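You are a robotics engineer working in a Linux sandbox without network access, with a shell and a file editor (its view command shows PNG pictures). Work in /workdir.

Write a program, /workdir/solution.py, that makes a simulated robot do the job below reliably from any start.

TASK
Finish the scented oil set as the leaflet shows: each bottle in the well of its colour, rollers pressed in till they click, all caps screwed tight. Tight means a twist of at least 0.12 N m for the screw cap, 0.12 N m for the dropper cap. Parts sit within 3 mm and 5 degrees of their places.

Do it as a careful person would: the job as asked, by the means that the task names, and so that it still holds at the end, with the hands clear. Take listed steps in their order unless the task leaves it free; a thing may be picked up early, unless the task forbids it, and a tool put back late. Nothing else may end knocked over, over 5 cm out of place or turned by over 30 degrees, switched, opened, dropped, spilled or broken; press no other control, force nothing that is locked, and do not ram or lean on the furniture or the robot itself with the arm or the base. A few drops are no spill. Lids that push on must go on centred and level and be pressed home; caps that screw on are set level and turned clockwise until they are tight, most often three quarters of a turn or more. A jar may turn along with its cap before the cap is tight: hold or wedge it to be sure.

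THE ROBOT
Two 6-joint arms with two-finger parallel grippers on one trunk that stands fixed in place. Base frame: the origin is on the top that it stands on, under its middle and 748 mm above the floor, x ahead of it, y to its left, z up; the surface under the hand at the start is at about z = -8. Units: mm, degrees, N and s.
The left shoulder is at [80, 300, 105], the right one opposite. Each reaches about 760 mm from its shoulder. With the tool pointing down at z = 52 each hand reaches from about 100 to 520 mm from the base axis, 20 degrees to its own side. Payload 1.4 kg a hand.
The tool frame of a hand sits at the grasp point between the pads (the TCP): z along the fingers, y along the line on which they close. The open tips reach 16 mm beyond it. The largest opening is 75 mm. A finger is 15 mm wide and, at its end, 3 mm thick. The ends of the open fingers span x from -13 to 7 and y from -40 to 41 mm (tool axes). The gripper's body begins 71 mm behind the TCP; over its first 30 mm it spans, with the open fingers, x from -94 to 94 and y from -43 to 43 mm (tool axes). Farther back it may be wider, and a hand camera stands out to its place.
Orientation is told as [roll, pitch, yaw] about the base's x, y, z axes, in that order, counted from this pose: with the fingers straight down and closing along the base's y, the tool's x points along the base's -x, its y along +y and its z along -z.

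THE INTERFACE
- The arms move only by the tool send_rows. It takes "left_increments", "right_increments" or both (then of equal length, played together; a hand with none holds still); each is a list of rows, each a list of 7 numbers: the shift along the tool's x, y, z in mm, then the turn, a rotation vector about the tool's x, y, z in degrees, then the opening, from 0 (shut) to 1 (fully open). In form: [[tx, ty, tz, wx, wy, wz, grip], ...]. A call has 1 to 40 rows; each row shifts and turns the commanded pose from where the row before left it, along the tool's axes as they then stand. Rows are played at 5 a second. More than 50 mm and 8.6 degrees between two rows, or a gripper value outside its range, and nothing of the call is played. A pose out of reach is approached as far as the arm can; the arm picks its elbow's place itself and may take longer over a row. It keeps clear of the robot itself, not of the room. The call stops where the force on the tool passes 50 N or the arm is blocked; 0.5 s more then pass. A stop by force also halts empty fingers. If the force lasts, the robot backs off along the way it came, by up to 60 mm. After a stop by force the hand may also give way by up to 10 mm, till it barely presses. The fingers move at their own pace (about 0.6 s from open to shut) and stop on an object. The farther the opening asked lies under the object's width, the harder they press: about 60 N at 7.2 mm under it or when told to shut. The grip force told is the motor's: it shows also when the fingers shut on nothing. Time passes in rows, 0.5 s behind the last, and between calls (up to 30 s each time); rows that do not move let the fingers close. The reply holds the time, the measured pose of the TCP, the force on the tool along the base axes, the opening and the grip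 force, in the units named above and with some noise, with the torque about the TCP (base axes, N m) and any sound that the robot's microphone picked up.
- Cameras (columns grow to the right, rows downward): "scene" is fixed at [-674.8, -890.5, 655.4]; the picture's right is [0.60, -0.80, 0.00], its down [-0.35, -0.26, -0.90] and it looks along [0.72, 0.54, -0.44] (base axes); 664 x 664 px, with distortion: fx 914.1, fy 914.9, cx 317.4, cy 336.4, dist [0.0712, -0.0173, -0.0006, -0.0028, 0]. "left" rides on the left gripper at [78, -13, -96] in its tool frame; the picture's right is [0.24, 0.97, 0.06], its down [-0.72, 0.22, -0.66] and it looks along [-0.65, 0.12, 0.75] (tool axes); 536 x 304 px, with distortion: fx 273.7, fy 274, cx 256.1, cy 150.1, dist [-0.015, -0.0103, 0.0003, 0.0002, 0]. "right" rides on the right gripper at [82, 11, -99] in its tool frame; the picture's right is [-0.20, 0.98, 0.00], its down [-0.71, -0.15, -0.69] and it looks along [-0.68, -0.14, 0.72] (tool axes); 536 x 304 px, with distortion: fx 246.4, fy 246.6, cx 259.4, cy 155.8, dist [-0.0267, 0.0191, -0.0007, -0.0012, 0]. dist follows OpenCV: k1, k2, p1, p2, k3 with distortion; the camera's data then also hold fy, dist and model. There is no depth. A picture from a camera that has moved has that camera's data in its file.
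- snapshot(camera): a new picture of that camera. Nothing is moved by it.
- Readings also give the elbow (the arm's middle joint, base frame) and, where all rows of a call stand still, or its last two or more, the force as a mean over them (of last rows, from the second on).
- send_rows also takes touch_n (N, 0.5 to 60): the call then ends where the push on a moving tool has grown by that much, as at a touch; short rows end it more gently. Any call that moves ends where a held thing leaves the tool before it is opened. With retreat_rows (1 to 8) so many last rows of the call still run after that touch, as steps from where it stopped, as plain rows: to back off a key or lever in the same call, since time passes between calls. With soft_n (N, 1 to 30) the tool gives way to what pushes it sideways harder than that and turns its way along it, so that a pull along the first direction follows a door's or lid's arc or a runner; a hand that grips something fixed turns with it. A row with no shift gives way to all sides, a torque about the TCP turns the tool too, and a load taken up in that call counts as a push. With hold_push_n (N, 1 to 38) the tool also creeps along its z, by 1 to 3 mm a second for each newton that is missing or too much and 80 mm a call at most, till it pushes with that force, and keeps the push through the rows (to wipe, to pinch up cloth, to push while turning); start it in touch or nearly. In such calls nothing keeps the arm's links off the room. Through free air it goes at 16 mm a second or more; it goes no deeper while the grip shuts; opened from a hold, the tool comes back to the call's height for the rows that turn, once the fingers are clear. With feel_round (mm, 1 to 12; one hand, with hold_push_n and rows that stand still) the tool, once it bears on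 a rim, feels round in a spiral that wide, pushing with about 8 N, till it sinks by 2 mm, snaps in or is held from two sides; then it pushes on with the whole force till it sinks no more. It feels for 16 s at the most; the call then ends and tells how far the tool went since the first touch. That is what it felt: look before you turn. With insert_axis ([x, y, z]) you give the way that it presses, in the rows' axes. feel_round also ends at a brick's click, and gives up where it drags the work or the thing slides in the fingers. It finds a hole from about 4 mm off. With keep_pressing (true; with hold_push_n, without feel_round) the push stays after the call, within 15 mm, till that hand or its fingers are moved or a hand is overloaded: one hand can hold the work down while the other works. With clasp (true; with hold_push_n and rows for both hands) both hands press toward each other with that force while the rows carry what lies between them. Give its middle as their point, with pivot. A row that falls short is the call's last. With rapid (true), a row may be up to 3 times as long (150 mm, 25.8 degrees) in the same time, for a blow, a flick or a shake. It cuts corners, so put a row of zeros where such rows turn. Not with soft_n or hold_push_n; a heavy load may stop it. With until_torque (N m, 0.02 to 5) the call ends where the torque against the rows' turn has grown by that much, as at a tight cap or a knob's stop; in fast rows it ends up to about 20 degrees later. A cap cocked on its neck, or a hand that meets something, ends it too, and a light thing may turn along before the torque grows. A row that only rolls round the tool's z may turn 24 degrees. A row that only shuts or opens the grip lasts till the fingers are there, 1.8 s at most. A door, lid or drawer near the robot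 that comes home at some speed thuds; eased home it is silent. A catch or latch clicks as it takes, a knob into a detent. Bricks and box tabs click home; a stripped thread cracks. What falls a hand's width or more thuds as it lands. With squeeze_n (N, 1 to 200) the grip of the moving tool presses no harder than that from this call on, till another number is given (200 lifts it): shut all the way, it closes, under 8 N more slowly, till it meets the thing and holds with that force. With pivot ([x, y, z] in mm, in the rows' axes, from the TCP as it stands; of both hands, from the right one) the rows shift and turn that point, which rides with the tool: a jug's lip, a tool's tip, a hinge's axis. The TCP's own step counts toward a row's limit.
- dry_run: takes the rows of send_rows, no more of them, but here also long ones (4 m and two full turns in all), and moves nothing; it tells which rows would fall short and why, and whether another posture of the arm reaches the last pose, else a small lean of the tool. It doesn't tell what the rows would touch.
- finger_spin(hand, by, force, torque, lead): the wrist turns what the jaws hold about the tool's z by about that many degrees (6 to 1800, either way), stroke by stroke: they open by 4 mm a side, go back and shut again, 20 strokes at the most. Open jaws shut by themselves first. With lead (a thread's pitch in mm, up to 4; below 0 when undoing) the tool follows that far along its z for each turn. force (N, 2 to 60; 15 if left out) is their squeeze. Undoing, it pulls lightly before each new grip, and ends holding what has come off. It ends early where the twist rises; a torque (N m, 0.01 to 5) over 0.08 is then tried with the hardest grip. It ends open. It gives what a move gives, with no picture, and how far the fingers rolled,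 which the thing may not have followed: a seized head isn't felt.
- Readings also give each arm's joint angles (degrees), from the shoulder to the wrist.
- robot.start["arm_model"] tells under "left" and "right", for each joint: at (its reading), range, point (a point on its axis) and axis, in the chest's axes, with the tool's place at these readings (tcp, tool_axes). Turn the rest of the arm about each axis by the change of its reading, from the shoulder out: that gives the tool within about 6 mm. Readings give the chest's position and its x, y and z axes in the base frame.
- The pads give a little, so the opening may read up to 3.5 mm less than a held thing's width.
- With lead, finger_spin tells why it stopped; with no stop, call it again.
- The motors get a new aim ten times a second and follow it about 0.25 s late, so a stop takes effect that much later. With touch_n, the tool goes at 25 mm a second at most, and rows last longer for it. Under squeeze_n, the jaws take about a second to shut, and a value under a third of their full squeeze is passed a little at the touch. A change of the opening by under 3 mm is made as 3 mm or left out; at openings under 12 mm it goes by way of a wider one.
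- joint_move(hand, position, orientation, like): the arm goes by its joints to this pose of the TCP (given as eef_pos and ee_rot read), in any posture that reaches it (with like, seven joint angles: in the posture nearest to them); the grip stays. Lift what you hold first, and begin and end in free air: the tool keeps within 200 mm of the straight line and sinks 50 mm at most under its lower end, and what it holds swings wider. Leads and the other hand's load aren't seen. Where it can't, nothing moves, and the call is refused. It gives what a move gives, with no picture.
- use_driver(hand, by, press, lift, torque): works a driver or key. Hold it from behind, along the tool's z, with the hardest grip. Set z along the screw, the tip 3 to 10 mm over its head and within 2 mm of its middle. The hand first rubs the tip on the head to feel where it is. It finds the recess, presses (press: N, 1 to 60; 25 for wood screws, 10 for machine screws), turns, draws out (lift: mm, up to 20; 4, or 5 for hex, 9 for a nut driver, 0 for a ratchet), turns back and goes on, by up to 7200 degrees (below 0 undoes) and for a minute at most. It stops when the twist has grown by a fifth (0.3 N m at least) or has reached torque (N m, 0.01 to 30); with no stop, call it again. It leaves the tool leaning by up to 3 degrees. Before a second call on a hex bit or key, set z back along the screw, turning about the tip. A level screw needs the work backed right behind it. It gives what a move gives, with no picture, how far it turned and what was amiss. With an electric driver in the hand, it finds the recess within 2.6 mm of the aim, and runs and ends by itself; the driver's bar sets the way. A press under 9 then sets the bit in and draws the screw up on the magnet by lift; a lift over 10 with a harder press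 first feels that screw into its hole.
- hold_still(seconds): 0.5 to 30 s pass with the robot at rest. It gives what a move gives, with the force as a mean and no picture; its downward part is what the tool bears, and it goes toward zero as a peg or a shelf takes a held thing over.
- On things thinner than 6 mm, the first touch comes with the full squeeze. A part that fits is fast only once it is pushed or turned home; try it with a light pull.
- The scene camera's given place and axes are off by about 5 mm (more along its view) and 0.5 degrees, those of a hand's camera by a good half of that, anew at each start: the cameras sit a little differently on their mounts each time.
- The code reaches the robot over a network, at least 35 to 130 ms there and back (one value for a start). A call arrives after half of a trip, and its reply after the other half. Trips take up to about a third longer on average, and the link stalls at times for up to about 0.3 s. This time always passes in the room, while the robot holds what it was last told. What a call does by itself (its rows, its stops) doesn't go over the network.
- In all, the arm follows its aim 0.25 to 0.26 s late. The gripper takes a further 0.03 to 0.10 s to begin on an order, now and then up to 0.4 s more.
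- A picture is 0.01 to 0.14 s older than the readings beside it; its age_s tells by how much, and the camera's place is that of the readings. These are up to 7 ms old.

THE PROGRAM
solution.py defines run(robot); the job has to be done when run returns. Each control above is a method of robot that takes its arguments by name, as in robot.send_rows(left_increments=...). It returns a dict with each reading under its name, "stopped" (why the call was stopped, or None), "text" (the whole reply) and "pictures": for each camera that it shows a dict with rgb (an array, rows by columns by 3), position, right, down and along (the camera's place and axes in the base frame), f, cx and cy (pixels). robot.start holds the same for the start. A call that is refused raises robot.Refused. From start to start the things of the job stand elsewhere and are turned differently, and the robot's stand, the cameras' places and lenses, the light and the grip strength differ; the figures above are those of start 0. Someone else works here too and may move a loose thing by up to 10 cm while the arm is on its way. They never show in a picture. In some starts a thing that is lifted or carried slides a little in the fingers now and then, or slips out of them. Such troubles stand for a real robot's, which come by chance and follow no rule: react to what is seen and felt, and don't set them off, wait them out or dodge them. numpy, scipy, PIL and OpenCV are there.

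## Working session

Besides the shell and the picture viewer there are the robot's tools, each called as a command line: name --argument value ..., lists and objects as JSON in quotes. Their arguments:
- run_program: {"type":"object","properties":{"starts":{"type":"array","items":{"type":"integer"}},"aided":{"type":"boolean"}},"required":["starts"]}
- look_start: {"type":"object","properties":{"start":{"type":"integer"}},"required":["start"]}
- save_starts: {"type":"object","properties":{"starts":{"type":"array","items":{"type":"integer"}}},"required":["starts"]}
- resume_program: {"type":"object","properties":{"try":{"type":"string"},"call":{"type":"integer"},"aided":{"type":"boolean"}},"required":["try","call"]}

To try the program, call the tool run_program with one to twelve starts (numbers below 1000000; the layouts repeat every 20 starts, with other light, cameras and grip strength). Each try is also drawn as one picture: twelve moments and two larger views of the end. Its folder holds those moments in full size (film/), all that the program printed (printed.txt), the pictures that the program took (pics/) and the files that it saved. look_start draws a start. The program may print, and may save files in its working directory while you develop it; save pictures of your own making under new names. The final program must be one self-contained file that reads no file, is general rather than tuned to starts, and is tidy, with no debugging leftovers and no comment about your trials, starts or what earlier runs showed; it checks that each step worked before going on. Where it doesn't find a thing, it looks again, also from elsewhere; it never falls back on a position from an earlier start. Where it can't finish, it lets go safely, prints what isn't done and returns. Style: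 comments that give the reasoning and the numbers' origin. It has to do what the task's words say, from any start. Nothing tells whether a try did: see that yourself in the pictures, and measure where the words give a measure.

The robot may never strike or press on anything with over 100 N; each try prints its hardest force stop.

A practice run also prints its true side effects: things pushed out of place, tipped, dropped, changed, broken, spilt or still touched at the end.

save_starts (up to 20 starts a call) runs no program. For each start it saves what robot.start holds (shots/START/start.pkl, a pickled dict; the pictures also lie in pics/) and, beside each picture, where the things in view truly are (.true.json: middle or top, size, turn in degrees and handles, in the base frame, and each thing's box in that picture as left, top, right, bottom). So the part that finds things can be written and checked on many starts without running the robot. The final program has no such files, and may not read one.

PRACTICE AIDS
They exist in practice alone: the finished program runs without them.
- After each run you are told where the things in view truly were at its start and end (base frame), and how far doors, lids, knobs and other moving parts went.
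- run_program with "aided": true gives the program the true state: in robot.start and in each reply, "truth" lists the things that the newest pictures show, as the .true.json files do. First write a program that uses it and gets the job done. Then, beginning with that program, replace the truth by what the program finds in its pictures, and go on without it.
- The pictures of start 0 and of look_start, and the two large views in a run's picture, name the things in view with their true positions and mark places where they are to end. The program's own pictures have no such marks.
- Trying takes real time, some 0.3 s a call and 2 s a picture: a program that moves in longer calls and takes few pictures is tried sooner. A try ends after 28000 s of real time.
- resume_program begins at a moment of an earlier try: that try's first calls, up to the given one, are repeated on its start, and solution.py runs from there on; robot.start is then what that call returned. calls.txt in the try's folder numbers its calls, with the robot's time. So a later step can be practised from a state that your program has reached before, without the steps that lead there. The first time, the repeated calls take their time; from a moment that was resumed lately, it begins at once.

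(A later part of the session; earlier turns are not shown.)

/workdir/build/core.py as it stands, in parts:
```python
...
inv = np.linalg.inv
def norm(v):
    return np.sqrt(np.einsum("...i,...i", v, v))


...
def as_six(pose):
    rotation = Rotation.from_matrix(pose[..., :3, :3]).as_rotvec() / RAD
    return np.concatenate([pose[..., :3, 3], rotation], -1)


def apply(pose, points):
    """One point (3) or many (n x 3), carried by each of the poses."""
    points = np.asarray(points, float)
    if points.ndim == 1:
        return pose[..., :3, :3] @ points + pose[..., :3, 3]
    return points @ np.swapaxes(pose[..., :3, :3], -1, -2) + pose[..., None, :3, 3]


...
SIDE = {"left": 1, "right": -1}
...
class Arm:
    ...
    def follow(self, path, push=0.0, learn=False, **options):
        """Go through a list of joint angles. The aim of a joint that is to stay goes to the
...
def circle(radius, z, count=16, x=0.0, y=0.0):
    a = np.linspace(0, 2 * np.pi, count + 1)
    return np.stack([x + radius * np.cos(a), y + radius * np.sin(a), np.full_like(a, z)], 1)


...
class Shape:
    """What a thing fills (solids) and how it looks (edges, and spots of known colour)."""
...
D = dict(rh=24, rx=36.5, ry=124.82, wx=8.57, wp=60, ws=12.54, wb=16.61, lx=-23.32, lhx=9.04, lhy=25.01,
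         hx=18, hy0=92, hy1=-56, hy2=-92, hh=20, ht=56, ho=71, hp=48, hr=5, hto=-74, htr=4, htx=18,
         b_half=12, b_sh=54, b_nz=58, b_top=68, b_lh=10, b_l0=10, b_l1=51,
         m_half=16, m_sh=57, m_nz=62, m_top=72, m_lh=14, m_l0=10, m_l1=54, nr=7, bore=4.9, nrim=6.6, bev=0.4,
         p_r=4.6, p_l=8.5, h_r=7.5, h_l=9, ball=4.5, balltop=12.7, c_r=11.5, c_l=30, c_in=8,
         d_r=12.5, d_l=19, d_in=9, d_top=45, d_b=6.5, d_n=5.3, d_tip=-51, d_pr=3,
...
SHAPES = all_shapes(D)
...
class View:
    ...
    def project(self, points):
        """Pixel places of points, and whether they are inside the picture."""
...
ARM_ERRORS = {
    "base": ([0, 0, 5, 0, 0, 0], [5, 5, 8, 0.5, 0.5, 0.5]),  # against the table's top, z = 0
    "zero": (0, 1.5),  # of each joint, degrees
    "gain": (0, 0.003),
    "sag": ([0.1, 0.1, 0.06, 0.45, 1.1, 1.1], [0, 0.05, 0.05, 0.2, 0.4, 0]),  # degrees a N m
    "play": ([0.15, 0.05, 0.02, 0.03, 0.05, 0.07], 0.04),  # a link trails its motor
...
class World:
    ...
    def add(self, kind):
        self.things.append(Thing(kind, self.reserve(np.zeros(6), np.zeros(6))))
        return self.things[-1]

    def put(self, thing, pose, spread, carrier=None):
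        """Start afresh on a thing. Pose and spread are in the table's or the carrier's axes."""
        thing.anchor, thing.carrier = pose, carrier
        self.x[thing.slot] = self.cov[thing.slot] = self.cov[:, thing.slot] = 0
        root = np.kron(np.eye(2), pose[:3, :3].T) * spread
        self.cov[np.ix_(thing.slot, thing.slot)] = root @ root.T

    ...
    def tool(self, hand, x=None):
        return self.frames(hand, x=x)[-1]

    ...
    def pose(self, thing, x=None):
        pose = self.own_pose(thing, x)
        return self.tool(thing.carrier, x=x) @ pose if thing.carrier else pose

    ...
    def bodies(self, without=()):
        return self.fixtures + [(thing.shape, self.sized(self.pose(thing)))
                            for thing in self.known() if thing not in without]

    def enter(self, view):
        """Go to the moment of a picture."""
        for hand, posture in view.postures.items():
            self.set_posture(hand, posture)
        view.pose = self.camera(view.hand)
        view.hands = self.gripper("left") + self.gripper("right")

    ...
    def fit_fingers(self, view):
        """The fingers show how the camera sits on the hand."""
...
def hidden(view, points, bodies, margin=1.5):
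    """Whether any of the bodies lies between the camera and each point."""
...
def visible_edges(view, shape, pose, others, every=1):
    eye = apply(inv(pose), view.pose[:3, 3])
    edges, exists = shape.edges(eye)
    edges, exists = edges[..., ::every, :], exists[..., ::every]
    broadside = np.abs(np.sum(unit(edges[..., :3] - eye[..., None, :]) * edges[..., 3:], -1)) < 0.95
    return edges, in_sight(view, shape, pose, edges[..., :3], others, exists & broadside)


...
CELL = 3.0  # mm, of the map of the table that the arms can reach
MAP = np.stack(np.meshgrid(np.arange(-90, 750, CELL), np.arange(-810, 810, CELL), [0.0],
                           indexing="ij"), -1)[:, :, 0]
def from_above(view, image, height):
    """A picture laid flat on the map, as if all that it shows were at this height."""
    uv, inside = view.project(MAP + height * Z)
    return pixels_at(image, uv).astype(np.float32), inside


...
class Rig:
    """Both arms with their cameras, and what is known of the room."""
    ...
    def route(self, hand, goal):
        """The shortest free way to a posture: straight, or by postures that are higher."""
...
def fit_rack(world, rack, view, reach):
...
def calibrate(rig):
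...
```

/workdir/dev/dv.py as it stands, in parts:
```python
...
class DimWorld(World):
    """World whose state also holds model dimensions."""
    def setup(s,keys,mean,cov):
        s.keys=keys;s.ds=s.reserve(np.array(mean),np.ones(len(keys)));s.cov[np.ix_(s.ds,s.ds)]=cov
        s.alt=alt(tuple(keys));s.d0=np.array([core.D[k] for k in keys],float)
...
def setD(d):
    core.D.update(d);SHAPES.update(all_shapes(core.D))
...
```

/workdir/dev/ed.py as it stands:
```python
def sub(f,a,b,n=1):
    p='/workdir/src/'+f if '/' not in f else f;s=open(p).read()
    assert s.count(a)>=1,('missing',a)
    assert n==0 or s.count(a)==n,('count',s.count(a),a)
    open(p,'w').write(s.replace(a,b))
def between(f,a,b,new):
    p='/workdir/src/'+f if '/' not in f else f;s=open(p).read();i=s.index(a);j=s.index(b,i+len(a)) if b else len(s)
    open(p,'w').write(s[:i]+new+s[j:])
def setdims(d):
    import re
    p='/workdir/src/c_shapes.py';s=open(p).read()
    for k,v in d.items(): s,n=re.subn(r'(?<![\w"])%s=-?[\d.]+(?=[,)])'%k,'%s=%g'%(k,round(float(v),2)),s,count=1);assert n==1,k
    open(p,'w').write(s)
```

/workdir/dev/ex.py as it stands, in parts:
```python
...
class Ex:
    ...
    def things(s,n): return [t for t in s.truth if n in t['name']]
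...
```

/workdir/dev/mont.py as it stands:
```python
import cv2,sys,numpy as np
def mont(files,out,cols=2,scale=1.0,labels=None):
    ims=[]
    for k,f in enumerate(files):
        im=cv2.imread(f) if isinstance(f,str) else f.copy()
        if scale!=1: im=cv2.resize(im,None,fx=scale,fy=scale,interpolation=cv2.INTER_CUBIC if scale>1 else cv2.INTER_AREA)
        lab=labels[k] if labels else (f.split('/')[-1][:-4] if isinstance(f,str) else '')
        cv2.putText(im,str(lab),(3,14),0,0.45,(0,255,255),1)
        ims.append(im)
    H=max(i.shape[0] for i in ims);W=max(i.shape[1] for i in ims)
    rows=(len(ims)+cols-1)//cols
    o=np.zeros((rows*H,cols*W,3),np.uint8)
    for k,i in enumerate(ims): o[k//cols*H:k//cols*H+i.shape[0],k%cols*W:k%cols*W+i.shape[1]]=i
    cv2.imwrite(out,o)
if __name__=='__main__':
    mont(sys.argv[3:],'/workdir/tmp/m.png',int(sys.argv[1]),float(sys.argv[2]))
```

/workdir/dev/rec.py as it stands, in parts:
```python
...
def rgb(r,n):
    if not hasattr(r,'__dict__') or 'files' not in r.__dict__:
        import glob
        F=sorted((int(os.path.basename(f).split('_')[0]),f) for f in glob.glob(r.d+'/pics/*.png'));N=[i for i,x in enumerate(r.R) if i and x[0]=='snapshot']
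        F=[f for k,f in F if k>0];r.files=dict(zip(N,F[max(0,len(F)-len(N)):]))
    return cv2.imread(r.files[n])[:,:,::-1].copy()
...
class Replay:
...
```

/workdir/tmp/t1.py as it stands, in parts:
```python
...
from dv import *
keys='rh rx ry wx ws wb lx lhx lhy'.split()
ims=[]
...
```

run_program --starts '[2,6,10,11,12,13,14,15,16,17,18,19]' --aided true

```text
start 2: the program ran to its end; ended at 165 s after 116 calls; force stops 0; side effects: none; picture: runs/012_start2/film.png
truly, at the start (base frame, mm): lavender oil bottle middle [334.0, 563.0, 26.0], turned -44.0 degrees; rose oil bottle middle [277.0, 344.0, 26.0], turned 138.0 degrees; mint oil bottle middle [286.0, 281.0, 26.0], turned -166.0 degrees; marigold oil bottle middle [415.0, 230.0, 28.0], turned -53.0 degrees; roller insert middle [121.0, -115.0, -1.0], turned -95.0 degrees; screw cap middle [283.0, 207.0, 3.0], turned 170.0 degrees; roller insert middle [456.0, 177.0, -1.0], turned 8.0 degrees; roller insert middle [214.0, 231.0, -1.0], turned 175.0 degrees; screw cap middle [432.0, -232.0, 3.0], turned -9.0 degrees; dropper cap middle [427.0, -69.0, 6.0], turned 24.0 degrees; lavender jar middle [594.0, -385.0, 58.0], turned -111.0 degrees; mint jar middle [665.0, -238.0, 65.0], turned -88.0 degrees; leaflet middle [687.0, 166.0, 136.0], turned -98.0 degrees
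truly, at the end (base frame, mm): lavender oil bottle middle [334.0, 563.0, 26.0], turned -44.0 degrees; rose oil bottle middle [277.0, 344.0, 26.0], turned 138.0 degrees; mint oil bottle middle [286.0, 281.0, 26.0], turned -166.0 degrees; marigold oil bottle middle [415.0, 230.0, 28.0], turned -53.0 degrees; roller insert middle [121.0, -115.0, -1.0], turned -95.0 degrees; screw cap middle [283.0, 207.0, 3.0], turned 170.0 degrees; roller insert middle [456.0, 177.0, -1.0], turned 8.0 degrees; screw cap middle [137.0, 27.0, 3.0], turned -146.0 degrees; roller insert middle [214.0, 231.0, -1.0], turned 175.0 degrees; screw cap middle [432.0, -232.0, 3.0], turned -9.0 degrees; dropper cap middle [427.0, -69.0, 6.0], turned 24.0 degrees; leaflet middle [687.0, 166.0, 136.0], turned -98.0 degrees; lavender jar middle [594.0, -385.0, 58.0], turned -111.0 degrees
104 98 116 0.991

start 6: the program ran to its end; ended at 161 s after 115 calls; force stops 0; side effects: none; picture: runs/012_start6/film.png
truly, at the start (base frame, mm): rose oil bottle middle [109.0, -16.0, 27.0], turned 26.0 degrees; mint oil bottle middle [101.0, 120.0, 27.0], turned -153.0 degrees; marigold oil bottle middle [356.0, -22.0, 29.0], turned -154.0 degrees; screw cap middle [187.0, -136.0, 5.0], turned 110.0 degrees; roller insert middle [230.0, -399.0, 0.0], turned -70.0 degrees; screw cap middle [229.0, -317.0, 5.0], turned -154.0 degrees; roller insert middle [328.0, -203.0, 0.0], turned -51.0 degrees; screw cap middle [335.0, -137.0, 5.0], turned -34.0 degrees; dropper cap middle [220.0, -185.0, 6.0], turned -99.0 degrees; leaflet middle [547.0, -174.0, 133.0], turned -89.0 degrees; camomile jar middle [656.0, 333.0, 70.0], turned -38.0 degrees; mint jar middle [618.0, -542.0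, 70.0], turned -126.0 degrees
truly, at the end (base frame, mm): lavender oil bottle middle [232.0, 99.0, 27.0], turned 80.0 degrees; rose oil bottle middle [109.0, -16.0, 27.0], turned 26.0 degrees; mint oil bottle middle [101.0, 120.0, 27.0], turned -153.0 degrees; marigold oil bottle middle [356.0, -22.0, 29.0], turned -154.0 degrees; roller insert middle [282.0, -108.0, 10.0], turned 52.0 degrees; screw cap middle [187.0, -136.0, 5.0], turned 110.0 degrees; roller insert middle [230.0, -399.0, 0.0], turned -70.0 degrees; screw cap middle [229.0, -317.0, 5.0], turned -154.0 degrees; roller insert middle [328.0, -203.0, 0.0], turned -51.0 degrees; screw cap middle [335.0, -137.0, 5.0], turned -34.0 degrees; dropper cap middle [220.0, -185.0, 6.0], turned -99.0 degrees; leaflet middle [547.0, -174.0, 133.0], turned -89.0 degrees; mint jar middle [618.0, -542.0, 70.0], turned -126.0 degrees
106 99 115 1.014

start 10: the program ran to its end; ended at 170 s after 115 calls; force stops 0; side effects: none; picture: runs/012_start10/film.png
truly, at the start (base frame, mm): lavender oil bottle middle [255.0, 235.0, 27.0], turned 10.0 degrees; rose oil bottle middle [319.0, 339.0, 27.0], turned 52.0 degrees; mint oil bottle middle [399.0, 252.0, 27.0], turned 139.0 degrees; marigold oil bottle middle [455.0, 400.0, 28.0], turned -13.0 degrees; roller insert middle [247.0, -318.0, 1.0], turned 64.0 degrees; screw cap middle [282.0, -129.0, 5.0], turned -19.0 degrees; roller insert middle [273.0, -78.0, 1.0], turned -137.0 degrees; screw cap middle [206.0, 87.0, 5.0], turned -159.0 degrees; roller insert middle [224.0, -81.0, 1.0], turned 156.0 degrees; screw cap middle [453.0, -19.0, 5.0], turned -117.0 degrees; dropper cap middle [427.0, -319.0, 6.0], turned -45.0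 degrees; leaflet middle [618.0, 139.0, 131.0], turned -86.0 degrees; lavender jar middle [618.0, -433.0, 57.0], turned -55.0 degrees; mint jar middle [703.0, -341.0, 68.0], turned -145.0 degrees; camomile jar middle [672.0, 576.0, 68.0], turned -111.0 degrees
truly, at the end (base frame, mm): lavender oil bottle middle [255.0, 235.0, 27.0], turned 10.0 degrees; rose oil bottle middle [319.0, 339.0, 27.0], turned 52.0 degrees; mint oil bottle middle [399.0, 252.0, 27.0], turned 139.0 degrees; marigold oil bottle middle [455.0, 400.0, 28.0], turned -13.0 degrees; roller insert middle [247.0, -318.0, 1.0], turned 64.0 degrees; screw cap middle [282.0, -129.0, 5.0], turned -19.0 degrees; roller insert middle [273.0, -78.0, 1.0], turned -137.0 degrees; screw cap middle [206.0, 87.0, 5.0], turned -159.0 degrees; roller insert middle [224.0, -81.0, 1.0], turned 156.0 degrees; screw cap middle [453.0, -19.0, 5.0], turned -117.0 degrees; dropper cap middle [427.0, -319.0, 6.0], turned -45.0 degrees; leaflet middle [618.0, 139.0, 131.0], turned -86.0 degrees; lavender jar middle [618.0, -433.0, 57.0], turned -55.0 degrees
107 100 115 0.946

start 11: the program ran to its end; ended at 170 s after 115 calls; force stops 0; side effects: none; picture: runs/012_start11/film.png
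truly, at the start (base frame, mm): lavender oil bottle middle [346.0, 248.0, 30.0], turned -150.0 degrees; rose oil bottle middle [183.0, 106.0, 30.0], turned -112.0 degrees; mint oil bottle middle [440.0, 162.0, 30.0], turned -85.0 degrees; marigold oil bottle middle [397.0, 414.0, 32.0], turned -177.0 degrees; roller insert middle [238.0, -26.0, 4.0], turned 109.0 degrees; screw cap middle [141.0, -58.0, 8.0], turned 67.0 degrees; roller insert middle [383.0, -51.0, 4.0], turned -165.0 degrees; screw cap middle [328.0, -85.0, 8.0], turned -110.0 degrees; roller insert middle [375.0, -142.0, 4.0], turned -119.0 degrees; screw cap middle [451.0, -21.0, 8.0], turned -170.0 degrees; dropper cap middle [185.0, 45.0, 9.0], turned 175.0 degrees; leaflet middle [642.0, 191.0, 133.0], turned -79.0 degrees; lavender jar middle [723.0, -386.0, 64.0], turned -15.0 degrees; camomile jar middle [562.0, 633.0, 66.0], turned -51.0 degrees; mint jar middle [779.0, -274.0, 66.0], turned -49.0 degrees
truly, at the end (base frame, mm): rose oil bottle middle [183.0, 106.0, 30.0], turned -112.0 degrees; mint oil bottle middle [440.0, 162.0, 30.0], turned -85.0 degrees; screw cap middle [141.0, -58.0, 8.0], turned 67.0 degrees; roller insert middle [383.0, -51.0, 4.0], turned -165.0 degrees; screw cap middle [328.0, -85.0, 8.0], turned -110.0 degrees; roller insert middle [375.0, -142.0, 4.0], turned -119.0 degrees; screw cap middle [451.0, -21.0, 8.0], turned -170.0 degrees; dropper cap middle [185.0, 45.0, 9.0], turned 175.0 degrees; leaflet middle [642.0, 191.0, 133.0], turned -79.0 degrees
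108 102 115 0.977

start 12: the program ran to its end; ended at 176 s after 116 calls; force stops 0; side effects: none; picture: runs/012_start12/film.png
truly, at the start (base frame, mm): lavender oil bottle middle [429.0, 569.0, 31.0], turned -168.0 degrees; rose oil bottle middle [366.0, 604.0, 31.0], turned -21.0 degrees; mint oil bottle middle [428.0, 250.0, 31.0], turned 161.0 degrees; marigold oil bottle middle [331.0, 444.0, 33.0], turned 168.0 degrees; roller insert middle [80.0, -21.0, 3.0], turned 115.0 degrees; screw cap middle [301.0, 16.0, 7.0], turned 171.0 degrees; roller insert middle [382.0, -33.0, 3.0], turned -20.0 degrees; screw cap middle [271.0, -174.0, 7.0], turned 36.0 degrees; screw cap middle [383.0, 197.0, 7.0], turned -42.0 degrees; dropper cap middle [286.0, 85.0, 8.0], turned 128.0 degrees; lavender jar middle [638.0, -215.0, 64.0], turned -123.0 degrees; mint jar middle [619.0, -106.0, 65.0], turned -81.0 degrees
truly, at the end (base frame, mm): lavender oil bottle middle [429.0, 569.0, 31.0], turned -168.0 degrees; rose oil bottle middle [366.0, 604.0, 31.0], turned -21.0 degrees; mint oil bottle middle [428.0, 250.0, 31.0], turned 161.0 degrees; marigold oil bottle middle [331.0, 444.0, 33.0], turned 168.0 degrees; roller insert middle [80.0, -21.0, 3.0], turned 115.0 degrees; screw cap middle [301.0, 16.0, 7.0], turned 171.0 degrees; roller insert middle [289.0, 197.0, 9.0], turned 50.0 degrees; screw cap middle [383.0, 197.0, 7.0], turned -42.0 degrees; dropper cap middle [286.0, 85.0, 8.0], turned 128.0 degrees; leaflet middle [609.0, 373.0, 131.0], turned -86.0 degrees; copper helmet middle [282.0, -788.0, 25.0], turned -87.0 degrees; copper column middle [397.0, -772.0, 28.0], turned -87.0 degrees
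110 104 116 1.059

start 13: the program ran to its end; ended at 181 s after 115 calls; force stops 0; side effects: none; picture: runs/012_start13/film.png
truly, at the start (base frame, mm): lavender oil bottle middle [317.0, 72.0, 33.0], turned -40.0 degrees; rose oil bottle middle [246.0, 342.0, 33.0], turned -104.0 degrees; mint oil bottle middle [36.0, 106.0, 33.0], turned -159.0 degrees; marigold oil bottle middle [358.0, 463.0, 36.0], turned 43.0 degrees; roller insert middle [116.0, 80.0, 5.0], turned 119.0 degrees; screw cap middle [391.0, -173.0, 9.0], turned 33.0 degrees; screw cap middle [391.0, 45.0, 9.0], turned 124.0 degrees; screw cap middle [279.0, -140.0, 9.0], turned 93.0 degrees; dropper cap middle [105.0, -101.0, 10.0], turned -125.0 degrees; leaflet middle [524.0, 150.0, 138.0], turned -72.0 degrees; lavender jar middle [703.0, -386.0, 64.0], turned -13.0 degrees; mint jar middle [724.0, -228.0, 73.0], turned -109.0 degrees; camomile jar middle [465.0, 707.0, 73.0], turned -22.0 degrees
truly, at the end (base frame, mm): lavender oil bottle middle [317.0, 72.0, 33.0], turned -40.0 degrees; rose oil bottle middle [246.0, 342.0, 33.0], turned -104.0 degrees; mint oil bottle middle [36.0, 106.0, 33.0], turned -159.0 degrees; marigold oil bottle middle [358.0, 463.0, 36.0], turned 43.0 degrees; roller insert middle [116.0, 80.0, 5.0], turned 119.0 degrees; screw cap middle [391.0, -173.0, 9.0], turned 33.0 degrees; roller insert middle [299.0, 3.0, 5.0], turned 72.0 degrees; screw cap middle [391.0, 45.0, 9.0], turned 124.0 degrees; roller insert middle [217.0, -183.0, 5.0], turned -104.0 degrees; screw cap middle [279.0, -140.0, 9.0], turned 93.0 degrees; dropper cap middle [105.0, -101.0, 10.0], turned -125.0 degrees; leaflet middle [524.0, 150.0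, 138.0], turned -72.0 degrees
114 107 115 1.073

start 14: the program ran to its end; ended at 166 s after 115 calls; force stops 0; side effects: none; picture: runs/012_start14/film.png
truly, at the start (base frame, mm): lavender oil bottle middle [222.0, -110.0, 34.0], turned 172.0 degrees; rose oil bottle middle [414.0, -55.0, 34.0], turned 99.0 degrees; mint oil bottle middle [240.0, -11.0, 34.0], turned 112.0 degrees; marigold oil bottle middle [379.0, 223.0, 36.0], turned -76.0 degrees; roller insert middle [423.0, 107.0, 6.0], turned 79.0 degrees; screw cap middle [433.0, -411.0, 10.0], turned 15.0 degrees; roller insert middle [370.0, -16.0, 6.0], turned -83.0 degrees; screw cap middle [475.0, -241.0, 10.0], turned 145.0 degrees; roller insert middle [209.0, -350.0, 6.0], turned 65.0 degrees; screw cap middle [300.0, -442.0, 10.0], turned 42.0 degrees; dropper cap middle [219.0, -280.0, 11.0], turned -27.0 degrees; mint jar middle [682.0, -427.0, 72.0], turned -138.0 degrees; camomile jar middle [666.0, 503.0, 72.0], turned -47.0 degrees; leaflet middle [642.0, -39.0, 130.0], turned -90.0 degrees; lavender jar middle [629.0, -581.0, 66.0], turned -35.0 degrees
truly, at the end (base frame, mm): lavender oil bottle middle [222.0, -110.0, 34.0], turned 172.0 degrees; rose oil bottle middle [414.0, -55.0, 34.0], turned 99.0 degrees; mint oil bottle middle [240.0, -11.0, 34.0], turned 112.0 degrees; roller insert middle [423.0, 107.0, 6.0], turned 79.0 degrees; screw cap middle [433.0, -411.0, 10.0], turned 15.0 degrees; roller insert middle [370.0, -16.0, 6.0], turned -83.0 degrees; screw cap middle [475.0, -241.0, 10.0], turned 145.0 degrees; roller insert middle [209.0, -350.0, 6.0], turned 65.0 degrees; screw cap middle [300.0, -442.0, 10.0], turned 42.0 degrees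; dropper cap middle [219.0, -280.0, 11.0], turned -27.0 degrees; leaflet middle [642.0, -39.0, 130.0], turned -90.0 degrees
104 98 115 1.071

start 15: the program ran to its end; ended at 177 s after 115 calls; force stops 0; side effects: none; picture: runs/012_start15/film.png
truly, at the start (base frame, mm): lavender oil bottle middle [149.0, 155.0, 25.0], turned -148.0 degrees; rose oil bottle middle [359.0, 175.0, 25.0], turned -146.0 degrees; mint oil bottle middle [300.0, 163.0, 25.0], turned -120.0 degrees; marigold oil bottle middle [81.0, 138.0, 27.0], turned -155.0 degrees; roller insert middle [230.0, -328.0, 0.0], turned 32.0 degrees; screw cap middle [355.0, -231.0, 4.0], turned -47.0 degrees; roller insert middle [512.0, -325.0, 0.0], turned 58.0 degrees; screw cap middle [383.0, -86.0, 4.0], turned 48.0 degrees; roller insert middle [226.0, -233.0, 0.0], turned 104.0 degrees; screw cap middle [362.0, -350.0, 4.0], turned -134.0 degrees; dropper cap middle [217.0, -122.0, 5.0], turned -49.0 degrees; leaflet middle [587.0, 123.0, 122.0], turned -76.0 degrees; mint jar middle [705.0, -320.0, 72.0], turned -109.0 degrees; camomile jar middle [554.0, 578.0, 72.0], turned -118.0 degrees; lavender jar middle [751.0, -488.0, 59.0], turned -118.0 degrees
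truly, at the end (base frame, mm): lavender oil bottle middle [149.0, 155.0, 25.0], turned -148.0 degrees; rose oil bottle middle [359.0, 175.0, 25.0], turned -146.0 degrees; mint oil bottle middle [300.0, 163.0, 25.0], turned -120.0 degrees; roller insert middle [230.0, -328.0, 0.0], turned 32.0 degrees; screw cap middle [355.0, -231.0, 4.0], turned -47.0 degrees; roller insert middle [512.0, -325.0, 0.0], turned 58.0 degrees; screw cap middle [383.0, -86.0, 4.0], turned 48.0 degrees; roller insert middle [226.0, -233.0, 0.0], turned 104.0 degrees; screw cap middle [362.0, -350.0, 4.0], turned -134.0 degrees; dropper cap middle [217.0, -122.0, 5.0], turned -49.0 degrees; leaflet middle [587.0, 123.0, 122.0], turned -76.0 degrees
112 106 115 0.937

start 16: the program ran to its end; ended at 165 s after 115 calls; force stops 0; side effects: none; picture: runs/012_start16/film.png
truly, at the start (base frame, mm): lavender oil bottle middle [444.0, 139.0, 28.0], turned -35.0 degrees; rose oil bottle middle [359.0, 188.0, 28.0], turned 125.0 degrees; mint oil bottle middle [224.0, 187.0, 28.0], turned 140.0 degrees; marigold oil bottle middle [287.0, 456.0, 30.0], turned 176.0 degrees; roller insert middle [184.0, -178.0, 3.0], turned -177.0 degrees; screw cap middle [248.0, 13.0, 7.0], turned 164.0 degrees; roller insert middle [270.0, -130.0, 3.0], turned -95.0 degrees; screw cap middle [482.0, -59.0, 7.0], turned 17.0 degrees; roller insert middle [220.0, -46.0, 3.0], turned 179.0 degrees; screw cap middle [442.0, -14.0, 7.0], turned -83.0 degrees; dropper cap middle [162.0, -258.0, 8.0], turned 58.0 degrees; mint jar middle [675.0, -242.0, 65.0], turned -36.0 degrees; leaflet middle [620.0, 102.0, 129.0], turned -88.0 degrees; lavender jar middle [754.0, -435.0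, 64.0], turned -59.0 degrees; camomile jar middle [585.0, 643.0, 65.0], turned -59.0 degrees
truly, at the end (base frame, mm): lavender oil bottle middle [444.0, 139.0, 28.0], turned -35.0 degrees; mint oil bottle middle [224.0, 187.0, 28.0], turned 140.0 degrees; marigold oil bottle middle [287.0, 456.0, 30.0], turned 176.0 degrees; roller insert middle [184.0, -178.0, 3.0], turned -177.0 degrees; screw cap middle [248.0, 13.0, 7.0], turned 164.0 degrees; roller insert middle [270.0, -130.0, 3.0], turned -95.0 degrees; screw cap middle [482.0, -59.0, 7.0], turned 17.0 degrees; roller insert middle [220.0, -46.0, 3.0], turned 179.0 degrees; screw cap middle [442.0, -14.0, 7.0], turned -83.0 degrees; dropper cap middle [162.0, -258.0, 8.0], turned 58.0 degrees; leaflet middle [620.0, 102.0, 129.0], turned -88.0 degrees
105 98 115 0.957

start 17: the program ran to its end; ended at 167 s after 115 calls; force stops 0; side effects: none; picture: runs/012_start17/film.png
truly, at the start (base frame, mm): lavender oil bottle middle [444.0, -73.0, 26.0], turned -75.0 degrees; rose oil bottle middle [99.0, 140.0, 26.0], turned 45.0 degrees; mint oil bottle middle [193.0, -11.0, 26.0], turned 94.0 degrees; marigold oil bottle middle [124.0, 47.0, 28.0], turned -140.0 degrees; roller insert middle [398.0, -37.0, -2.0], turned 76.0 degrees; screw cap middle [201.0, 148.0, 2.0], turned 137.0 degrees; screw cap middle [285.0, -197.0, 2.0], turned -173.0 degrees; roller insert middle [321.0, -435.0, -2.0], turned 10.0 degrees; screw cap middle [389.0, -189.0, 2.0], turned 117.0 degrees; dropper cap middle [299.0, -478.0, 3.0], turned 1.0 degrees; mint jar middle [576.0, -442.0, 62.0], turned -106.0 degrees; leaflet middle [634.0, 54.0, 119.0], turned -89.0 degrees; lavender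 jar middle [622.0, -605.0, 51.0], turned -70.0 degrees
truly, at the end (base frame, mm): lavender oil bottle middle [444.0, -73.0, 26.0], turned -75.0 degrees; rose oil bottle middle [99.0, 140.0, 26.0], turned 45.0 degrees; mint oil bottle middle [193.0, -11.0, 26.0], turned 94.0 degrees; marigold oil bottle middle [124.0, 47.0, 28.0], turned -140.0 degrees; roller insert middle [398.0, -37.0, -2.0], turned 76.0 degrees; screw cap middle [201.0, 148.0, 2.0], turned 137.0 degrees; screw cap middle [285.0, -197.0, 2.0], turned -173.0 degrees; roller insert middle [321.0, -435.0, -2.0], turned 10.0 degrees; screw cap middle [389.0, -189.0, 2.0], turned 117.0 degrees; dropper cap middle [299.0, -478.0, 3.0], turned 1.0 degrees; mint jar middle [576.0, -442.0, 62.0], turned -106.0 degrees; leaflet middle [634.0, 54.0, 119.0], turned -89.0 degrees
106 99 115 1.061

start 18: the program ran to its end; ended at 163 s after 115 calls; force stops 0; side effects: none; picture: runs/012_start18/film.png
truly, at the start (base frame, mm): lavender oil bottle middle [375.0, 255.0, 32.0], turned -158.0 degrees; rose oil bottle middle [437.0, 406.0, 32.0], turned 129.0 degrees; mint oil bottle middle [268.0, 321.0, 32.0], turned 51.0 degrees; marigold oil bottle middle [378.0, 95.0, 34.0], turned 86.0 degrees; roller insert middle [438.0, 180.0, 3.0], turned 102.0 degrees; screw cap middle [190.0, -263.0, 7.0], turned -16.0 degrees; roller insert middle [375.0, 212.0, 3.0], turned -110.0 degrees; screw cap middle [202.0, -62.0, 7.0], turned -67.0 degrees; roller insert middle [17.0, -139.0, 3.0], turned 49.0 degrees; screw cap middle [190.0, 70.0, 7.0], turned 79.0 degrees; dropper cap middle [382.0, 18.0, 9.0], turned -36.0 degrees; mint jar middle [601.0, -281.0, 69.0], turned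 -117.0 degrees; leaflet middle [573.0, 123.0, 125.0], turned -98.0 degrees; lavender jar middle [598.0, -420.0, 57.0], turned -106.0 degrees
truly, at the end (base frame, mm): lavender oil bottle middle [375.0, 255.0, 32.0], turned -158.0 degrees; rose oil bottle middle [437.0, 406.0, 32.0], turned 129.0 degrees; mint oil bottle middle [268.0, 321.0, 32.0], turned 51.0 degrees; marigold oil bottle middle [378.0, 95.0, 34.0], turned 86.0 degrees; roller insert middle [438.0, 180.0, 3.0], turned 102.0 degrees; screw cap middle [190.0, -263.0, 7.0], turned -16.0 degrees; roller insert middle [375.0, 212.0, 3.0], turned -110.0 degrees; screw cap middle [202.0, -62.0, 7.0], turned -67.0 degrees; roller insert middle [17.0, -139.0, 3.0], turned 49.0 degrees; screw cap middle [190.0, 70.0, 7.0], turned 79.0 degrees; dropper cap middle [382.0, 18.0, 9.0], turned -36.0 degrees; leaflet middle [573.0, 123.0, 125.0], turned -98.0 degrees; lavender jar middle [598.0, -420.0, 57.0], turned -106.0 degrees; mint jar middle [601.0, -281.0, 69.0], turned -117.0 degrees
106 99 115 1.078

start 19: the program ran to its end; ended at 174 s after 115 calls; force stops 0; side effects: none; picture: runs/012_start19/film.png
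truly, at the start (base frame, mm): lavender oil bottle middle [224.0, 239.0, 28.0], turned 138.0 degrees; rose oil bottle middle [239.0, 402.0, 28.0], turned 62.0 degrees; mint oil bottle middle [351.0, 150.0, 28.0], turned -55.0 degrees; marigold oil bottle middle [226.0, 315.0, 30.0], turned 72.0 degrees; roller insert middle [367.0, 72.0, 0.0], turned 35.0 degrees; screw cap middle [296.0, -209.0, 4.0], turned -101.0 degrees; roller insert middle [208.0, -302.0, 0.0], turned -87.0 degrees; roller insert middle [296.0, -381.0, 0.0], turned -147.0 degrees; screw cap middle [205.0, -112.0, 4.0], turned -11.0 degrees; dropper cap middle [416.0, 0.0, 5.0], turned -103.0 degrees; leaflet middle [552.0, 199.0, 115.0], turned -68.0 degrees; camomile jar middle [499.0, 584.0, 66.0], turned -104.0 degrees; mint jar middle [747.0, -303.0, 66.0], turned -44.0 degrees; lavender jar middle [768.0, -493.0, 53.0], turned -72.0 degrees
truly, at the end (base frame, mm): lavender oil bottle middle [224.0, 239.0, 28.0], turned 138.0 degrees; mint oil bottle middle [351.0, 150.0, 28.0], turned -55.0 degrees; marigold oil bottle middle [226.0, 315.0, 30.0], turned 72.0 degrees; roller insert middle [367.0, 72.0, 0.0], turned 35.0 degrees; screw cap middle [296.0, -209.0, 4.0], turned -101.0 degrees; roller insert middle [208.0, -302.0, 0.0], turned -87.0 degrees; screw cap middle [159.0, -58.0, 4.0], turned 54.0 degrees; roller insert middle [296.0, -381.0, 0.0], turned -147.0 degrees; screw cap middle [205.0, -112.0, 4.0], turned -11.0 degrees; dropper cap middle [416.0, 0.0, 5.0], turned -103.0 degrees; leaflet middle [552.0, 199.0, 115.0], turned -68.0 degrees
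110 103 115 1.057
```

```bash
cd /workdir; mkdir -p cache; cat >> dev/dv.py <<'E'
KIND={'lavender oil bottle':'lavender','rose oil bottle':'rose','mint oil bottle':'mint','marigold oil bottle':'marigold','screw cap':'cap','roller insert':'roller','dropper cap':'dropper'}
def all_truth(R):
    T={}
    for tr in [R[0].get('truth') or []]+[r[2].get('truth') or [] for r in R[1:] if r[0]=='snapshot']:
        for t in tr: T[(t['name'],*t['centre'])]=dict(t,kind=KIND.get(t['name'],t['name']))
    return list(T.values())
def load(s): return pickle.load(open(f'/workdir/cache/{s}.pkl','rb'))
def mosaic(w,views,h=0):
    acc=0
    for v in views:
        im,ins=from_above(v,v.image,h);ins&=~hidden(v,MAP.reshape(-1,3)+h*Z,v.hands,4).reshape(ins.shape)
        wt=ins/(norm(MAP-v.pose[:3,3]*[1,1,0])/100+.5)**10;acc=acc+np.dstack([im*wt[...,None],wt])
    return np.clip(190*acc[...,2::-1]/(acc[...,3:]+1e-40),0,255).astype(np.uint8)[::-1,::-1].copy()
def mp(p): return (int(MAP.shape[1]-1-(p[1]-MAP[0,0,1])/CELL+.5),int(MAP.shape[0]-1-(p[0]-MAP[0,0,0])/CELL+.5))
def crop(v,p,half=30,out=240,w=None,bodies=None):
    u=v.project(np.array(p,float))[0];s=out/(2*half*v.focal[0]/apply(inv(v.pose),p)[2])
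    M=np.array([[-s,0,out/2+s*u[0]],[0,-s,out/2+s*u[1]]]);im=cv2.warpAffine(v.rgb[:,:,::-1],M,(out,out),flags=cv2.INTER_CUBIC)
    if w is not None:
        allb=w.bodies()+v.hands
        for b in (allb if bodies is None else bodies):
            if len(b[0].creases)+len(b[0].flanks)==0: continue
            e,sh=visible_edges(v,b[0],b[1],[o for o in allb if not(o[0] is b[0] and norm(o[1][:3,3]-b[1][:3,3])<12)])
            for q in v.project(apply(b[1],e[sh,:3]))[0]: cv2.circle(im,np.round(M@[*q,1]).astype(int).tolist(),0,(0,255,0),1)
    return im
E
cat > tmp/mk.py <<'E'
import sys;sys.path.insert(0,'dev')
from dv import *
from multiprocessing import Pool
def f(s):
    d=sorted(glob.glob(f'runs/01[12]_start{s}'))[-1];r=Replay(d);rig=Rig(r);rig.go=lambda h,q:rig.arms[h].follow(rig.route(h,q)+[q])
    fi,vi,cl=calibrate(rig)
    for v in fi+vi+cl: rig.world.enter(v)
    pickle.dump(dict(start=r.start,w=rig.world,fingers=fi,views=vi,close=cl,truth=all_truth(r.R)),open(f'cache/{s}.pkl','wb'))
    return s,as_six(rig.world.pose(rig.world.things[0]))[[0,1,5]].round().tolist(),round(rig.world.scale,3)
if __name__=='__main__': print(*Pool(2).map(f,range(20)),sep=' ')
E
cat >> dev/dv.py <<'E'
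def _shape(k): return SHAPES[k]
def _red(s):
    k=[k for k,v in SHAPES.items() if v is s]
    return (_shape,(k[0],)) if k else (object.__new__,(Shape,),s.__dict__)
Shape.__reduce__=_red
E
python3 tmp/mk.py | sed 's/np.float64//g'; cat > tmp/a.py <<'E'
import sys;sys.path.insert(0,'dev')
from dv import *
ims=[]
for s,p in ((6,(282,-108,17)),(12,(289,197,14))):
    d=load(s);V=[v for v in d['views']+d['close'] if v.project(np.array(p,float))[1] and not hidden(v,np.array([p],float),v.hands)[0]]
    V.sort(key=lambda v:norm(v.pose[:3,3]-p));ims+=[crop(v,p,70,300) for v in V[:4]]
mont(ims,'tmp/m.png',4)
E
python3 tmp/a.py
```

```text
(0, [257.0, -106.0, -14.0], (0.974)) (1, [302.0, 15.0, -2.0], (1.019)) (2, [335.0, 211.0, -5.0], (0.991)) (3, [325.0, 125.0, -2.0], (0.968)) (4, [285.0, -55.0, -2.0], (1.02)) (5, [218.0, -86.0, -2.0], (1.022)) (6, [279.0, -130.0, -5.0], (1.014)) (7, [278.0, 155.0, 11.0], (0.946)) (8, [280.0, 4.0, 11.0], (0.937)) (9, [335.0, 61.0, -9.0], (1.05)) (10, [304.0, 105.0, -1.0], (0.946)) (11, [316.0, 89.0, 7.0], (0.977)) (12, [290.0, 296.0, 3.0], (1.059)) (13, [205.0, 96.0, 16.0], (1.073)) (14, [315.0, 19.0, -5.0], (1.071)) (15, [305.0, 7.0, 13.0], (0.937)) (16, [288.0, 108.0, 5.0], (0.957)) (17, [288.0, -12.0, -7.0], (1.061)) (18, [283.0, 155.0, -8.0], (1.078)) (19, [275.0, 13.0, 14.0], (1.057))
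```

View /workdir/tmp/m.png

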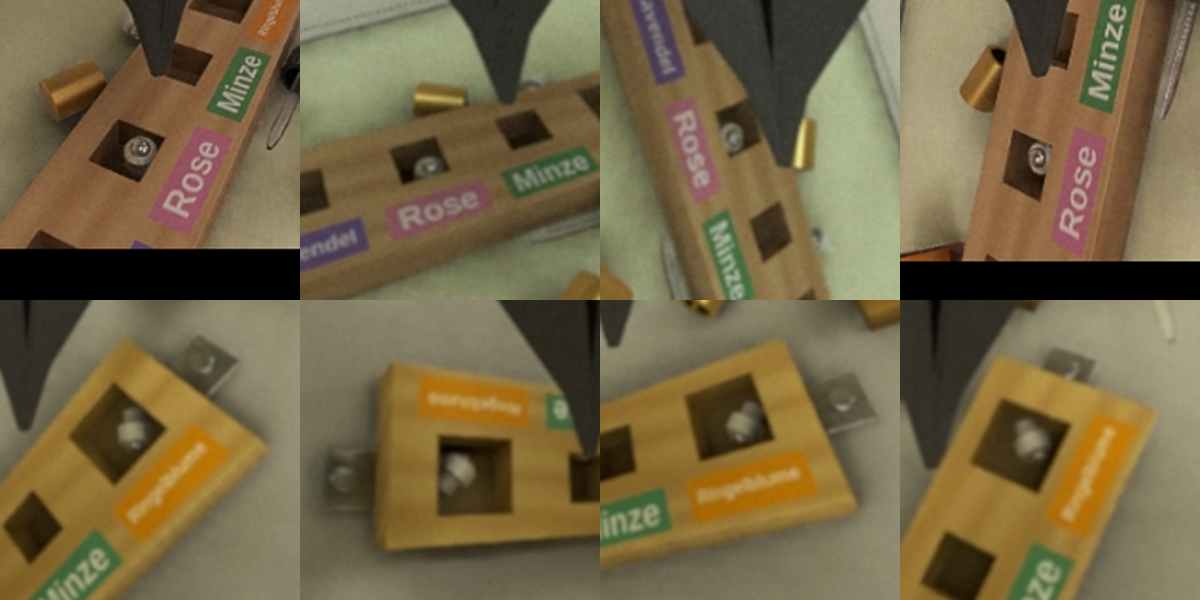

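```bash
cd /workdir; cat > tmp/fd.py <<'E'
import sys;sys.path.insert(0,'dev')
from dv import *
from ed import setdims
keys='rh rx ry wx ws wb lx lhx lhy'.split()+[k for k in D if k[0]=='f']
X0={}
for it in range(3):
    mean=np.array([D[k] for k in keys],float);cov=np.eye(len(keys))*2.0;A=[];Sc=[];ims=[];SD=[]
    for s in range(20):
        d=load(s);w0=d['w'];w=DimWorld(d['start']);rack=w.add('rack');n=len(w.x)
        w.put(rack,w0.things[0].anchor,[10,10,0,0,0,3]);w.x[:]=X0.get(s,w0.x);w.setup(keys,mean,cov)
        for h in SIDE:
            for k in ('mount','gain'): w.x[w.slots[h][k]]*=0.3
        fs=[min(w.fit_fingers(v)) for v in d['fingers']]
        if it==2 and s in(0,7): ims+=[(w.enter(v),crop(v,apply(w.tool(v.hand),[-10,0,-5]),55,360,w,v.hands))[1] for v in d['fingers'][:4]]
        su=[]
        for v in d['close']+d['views']:
            w.surprise=0;m=fit_rack(w,rack,v,9);su.append(w.surprise)
        X0[s]=w.x[:n].copy();mean=w.x[w.ds];cov=w.cov[np.ix_(w.ds,w.ds)]
        A+=[[w.x[i] for i in w.slots[h].values()] for h in SIDE];SD+=[[np.sqrt(np.diag(w.cov))[i] for i in w.slots[h].values()] for h in SIDE];Sc.append([np.nanmin(fs),np.nanmedian(fs),np.median([x for x in su if x]),max(su)])
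    print({k:round(float(m),2) for k,m in zip(keys,mean)});setD(dict(zip(keys,mean)))
print(np.sqrt(np.diag(cov)));A=np.array(A);SD=np.array(SD);A[:,2]*=100;SD[:,2]*=100
for i,k in enumerate(ARM_ERRORS): print(k,'L',A[::2,i].mean(0),'R',A[1::2,i].mean(0),'sd',A[:,i].std(0),'post',SD[:,i].mean(0))
print(np.array(Sc).T);mont(ims,'tmp/m.png',4);pickle.dump(dict(zip(keys,mean)),open('tmp/dims.pkl','wb'))
E
time python3 tmp/fd.py
```

```text
{'rh': 23.92, 'rx': 36.54, 'ry': 124.82, 'wx': 8.62, 'ws': 12.59, 'wb': 16.65, 'lx': -23.18, 'lhx': 9.04, 'lhy': 25.04, 'fx': 5.82, 'fz': 16.02, 'fx0': -3.71, 'ft0': 2.56, 'ft1': 7.51, 'fz1': -12.0, 'ft2': 22.09, 'fsx': -53.66, 'fsy': 2.07, 'fy0': -0.46}
{'rh': 23.21, 'rx': 36.55, 'ry': 124.83, 'wx': 8.62, 'ws': 12.59, 'wb': 16.65, 'lx': -23.18, 'lhx': 9.04, 'lhy': 25.04, 'fx': 5.68, 'fz': 15.71, 'fx0': -3.92, 'ft0': 2.71, 'ft1': 7.61, 'fz1': -12.03, 'ft2': 22.22, 'fsx': -54.61, 'fsy': 2.23, 'fy0': -0.44}
{'rh': 22.73, 'rx': 36.56, 'ry': 124.83, 'wx': 8.63, 'ws': 12.59, 'wb': 16.65, 'lx': -23.18, 'lhx': 9.04, 'lhy': 25.04, 'fx': 5.67, 'fz': 12.21, 'fx0': -7.4, 'ft0': 3.32, 'ft1': 7.64, 'fz1': -12.04, 'ft2': 22.25, 'fsx': -54.57, 'fsy': 2.22, 'fy0': -0.26}
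[0.95 0.01 0.02 0.01 0.01 0.02 0.01 0.01 0.01 0.09 0.22 0.22 0.03 0.02 0.16 0.06 0.27 0.04 0.02]
base L [-0.06  0.33 -0.74  0.04 -1.1   0.01] R [ 0.15 -0.05 -0.22  0.03 -1.23 -0.  ] sd [3.57 2.3  3.72 0.23 0.43 0.09] post [4.41 3.41 2.17 0.16 0.18 0.48]
zero L [ 0.11 -0.11 -0.19  0.34  0.46 -0.18] R [-0.02  0.04  0.15  0.16 -0.05 -0.24] sd [0.85 0.46 0.48 2.55 1.53 2.22] post [0.69 0.27 0.48 0.38 0.08 0.14]
gain L [0.05 0.   0.01 0.03 0.01 0.03] R [ 0.06 -0.   -0.04  0.03  0.01 -0.01] sd [0.08 0.04 0.11 0.07 0.05 0.05] post [0.13 0.27 0.22 0.26 0.26 0.08]
sag L [0.1  0.07 0.05 0.42 0.81 1.1 ] R [0.1  0.05 0.04 0.4  0.83 1.1 ] sd [0.   0.03 0.02 0.12 0.19 0.  ] post [0.   0.03 0.05 0.14 0.27 0.  ]
play L [0.14 0.03 0.01 0.03 0.03 0.05] R [0.14 0.03 0.02 0.02 0.02 0.05] sd [0.02 0.02 0.02 0.03 0.03 0.02] post [0.03 0.03 0.03 0.03 0.03 0.03]
mount L [ 0.7   1.85 -0.5  -0.06  0.04  0.05] R [-1.   -0.36 -0.17  0.01  0.2  -0.07] sd [1.8  2.11 3.92 0.2  0.21 0.16] post [0.15 0.22 0.25 0.07 0.06 0.05]
slack L [-0.  0.  0.  0.  0.  0.] R [ 0.  0.  0.  0. -0.  0.] sd [0. 0. 0. 0. 0. 0.] post [0.08 0.06 0.06 0.08 0.08 0.1 ]
[[ 0.4   0.93  0.84  0.81  0.89  0.92  0.89  0.94  0.88  0.84  0.86  0.89  0.85  0.9   0.83  0.9   0.89  0.91  0.92  0.88]
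 [ 0.67  0.94  0.92  0.95  0.94  0.95  0.92  0.94  0.94  0.95  0.92  0.94  0.92  0.95  0.94  0.95  0.96  0.95  0.94  0.93]
 [ 0.7   0.44  0.68  0.28  0.45  0.54  0.66  0.56  0.68  0.44  0.59  0.46  1.83  0.46  0.28  0.39  0.29  0.48  0.41  0.5 ]
 [ 2.31  1.62  4.73  3.27  2.76  4.55  6.56 34.4   3.06  1.89  1.89  2.89 14.68  4.03  1.18  2.61  2.24  2.37  1.8   1.8 ]]
real	1m35.142s
user	1m33.949s
sys	0m1.120s
```

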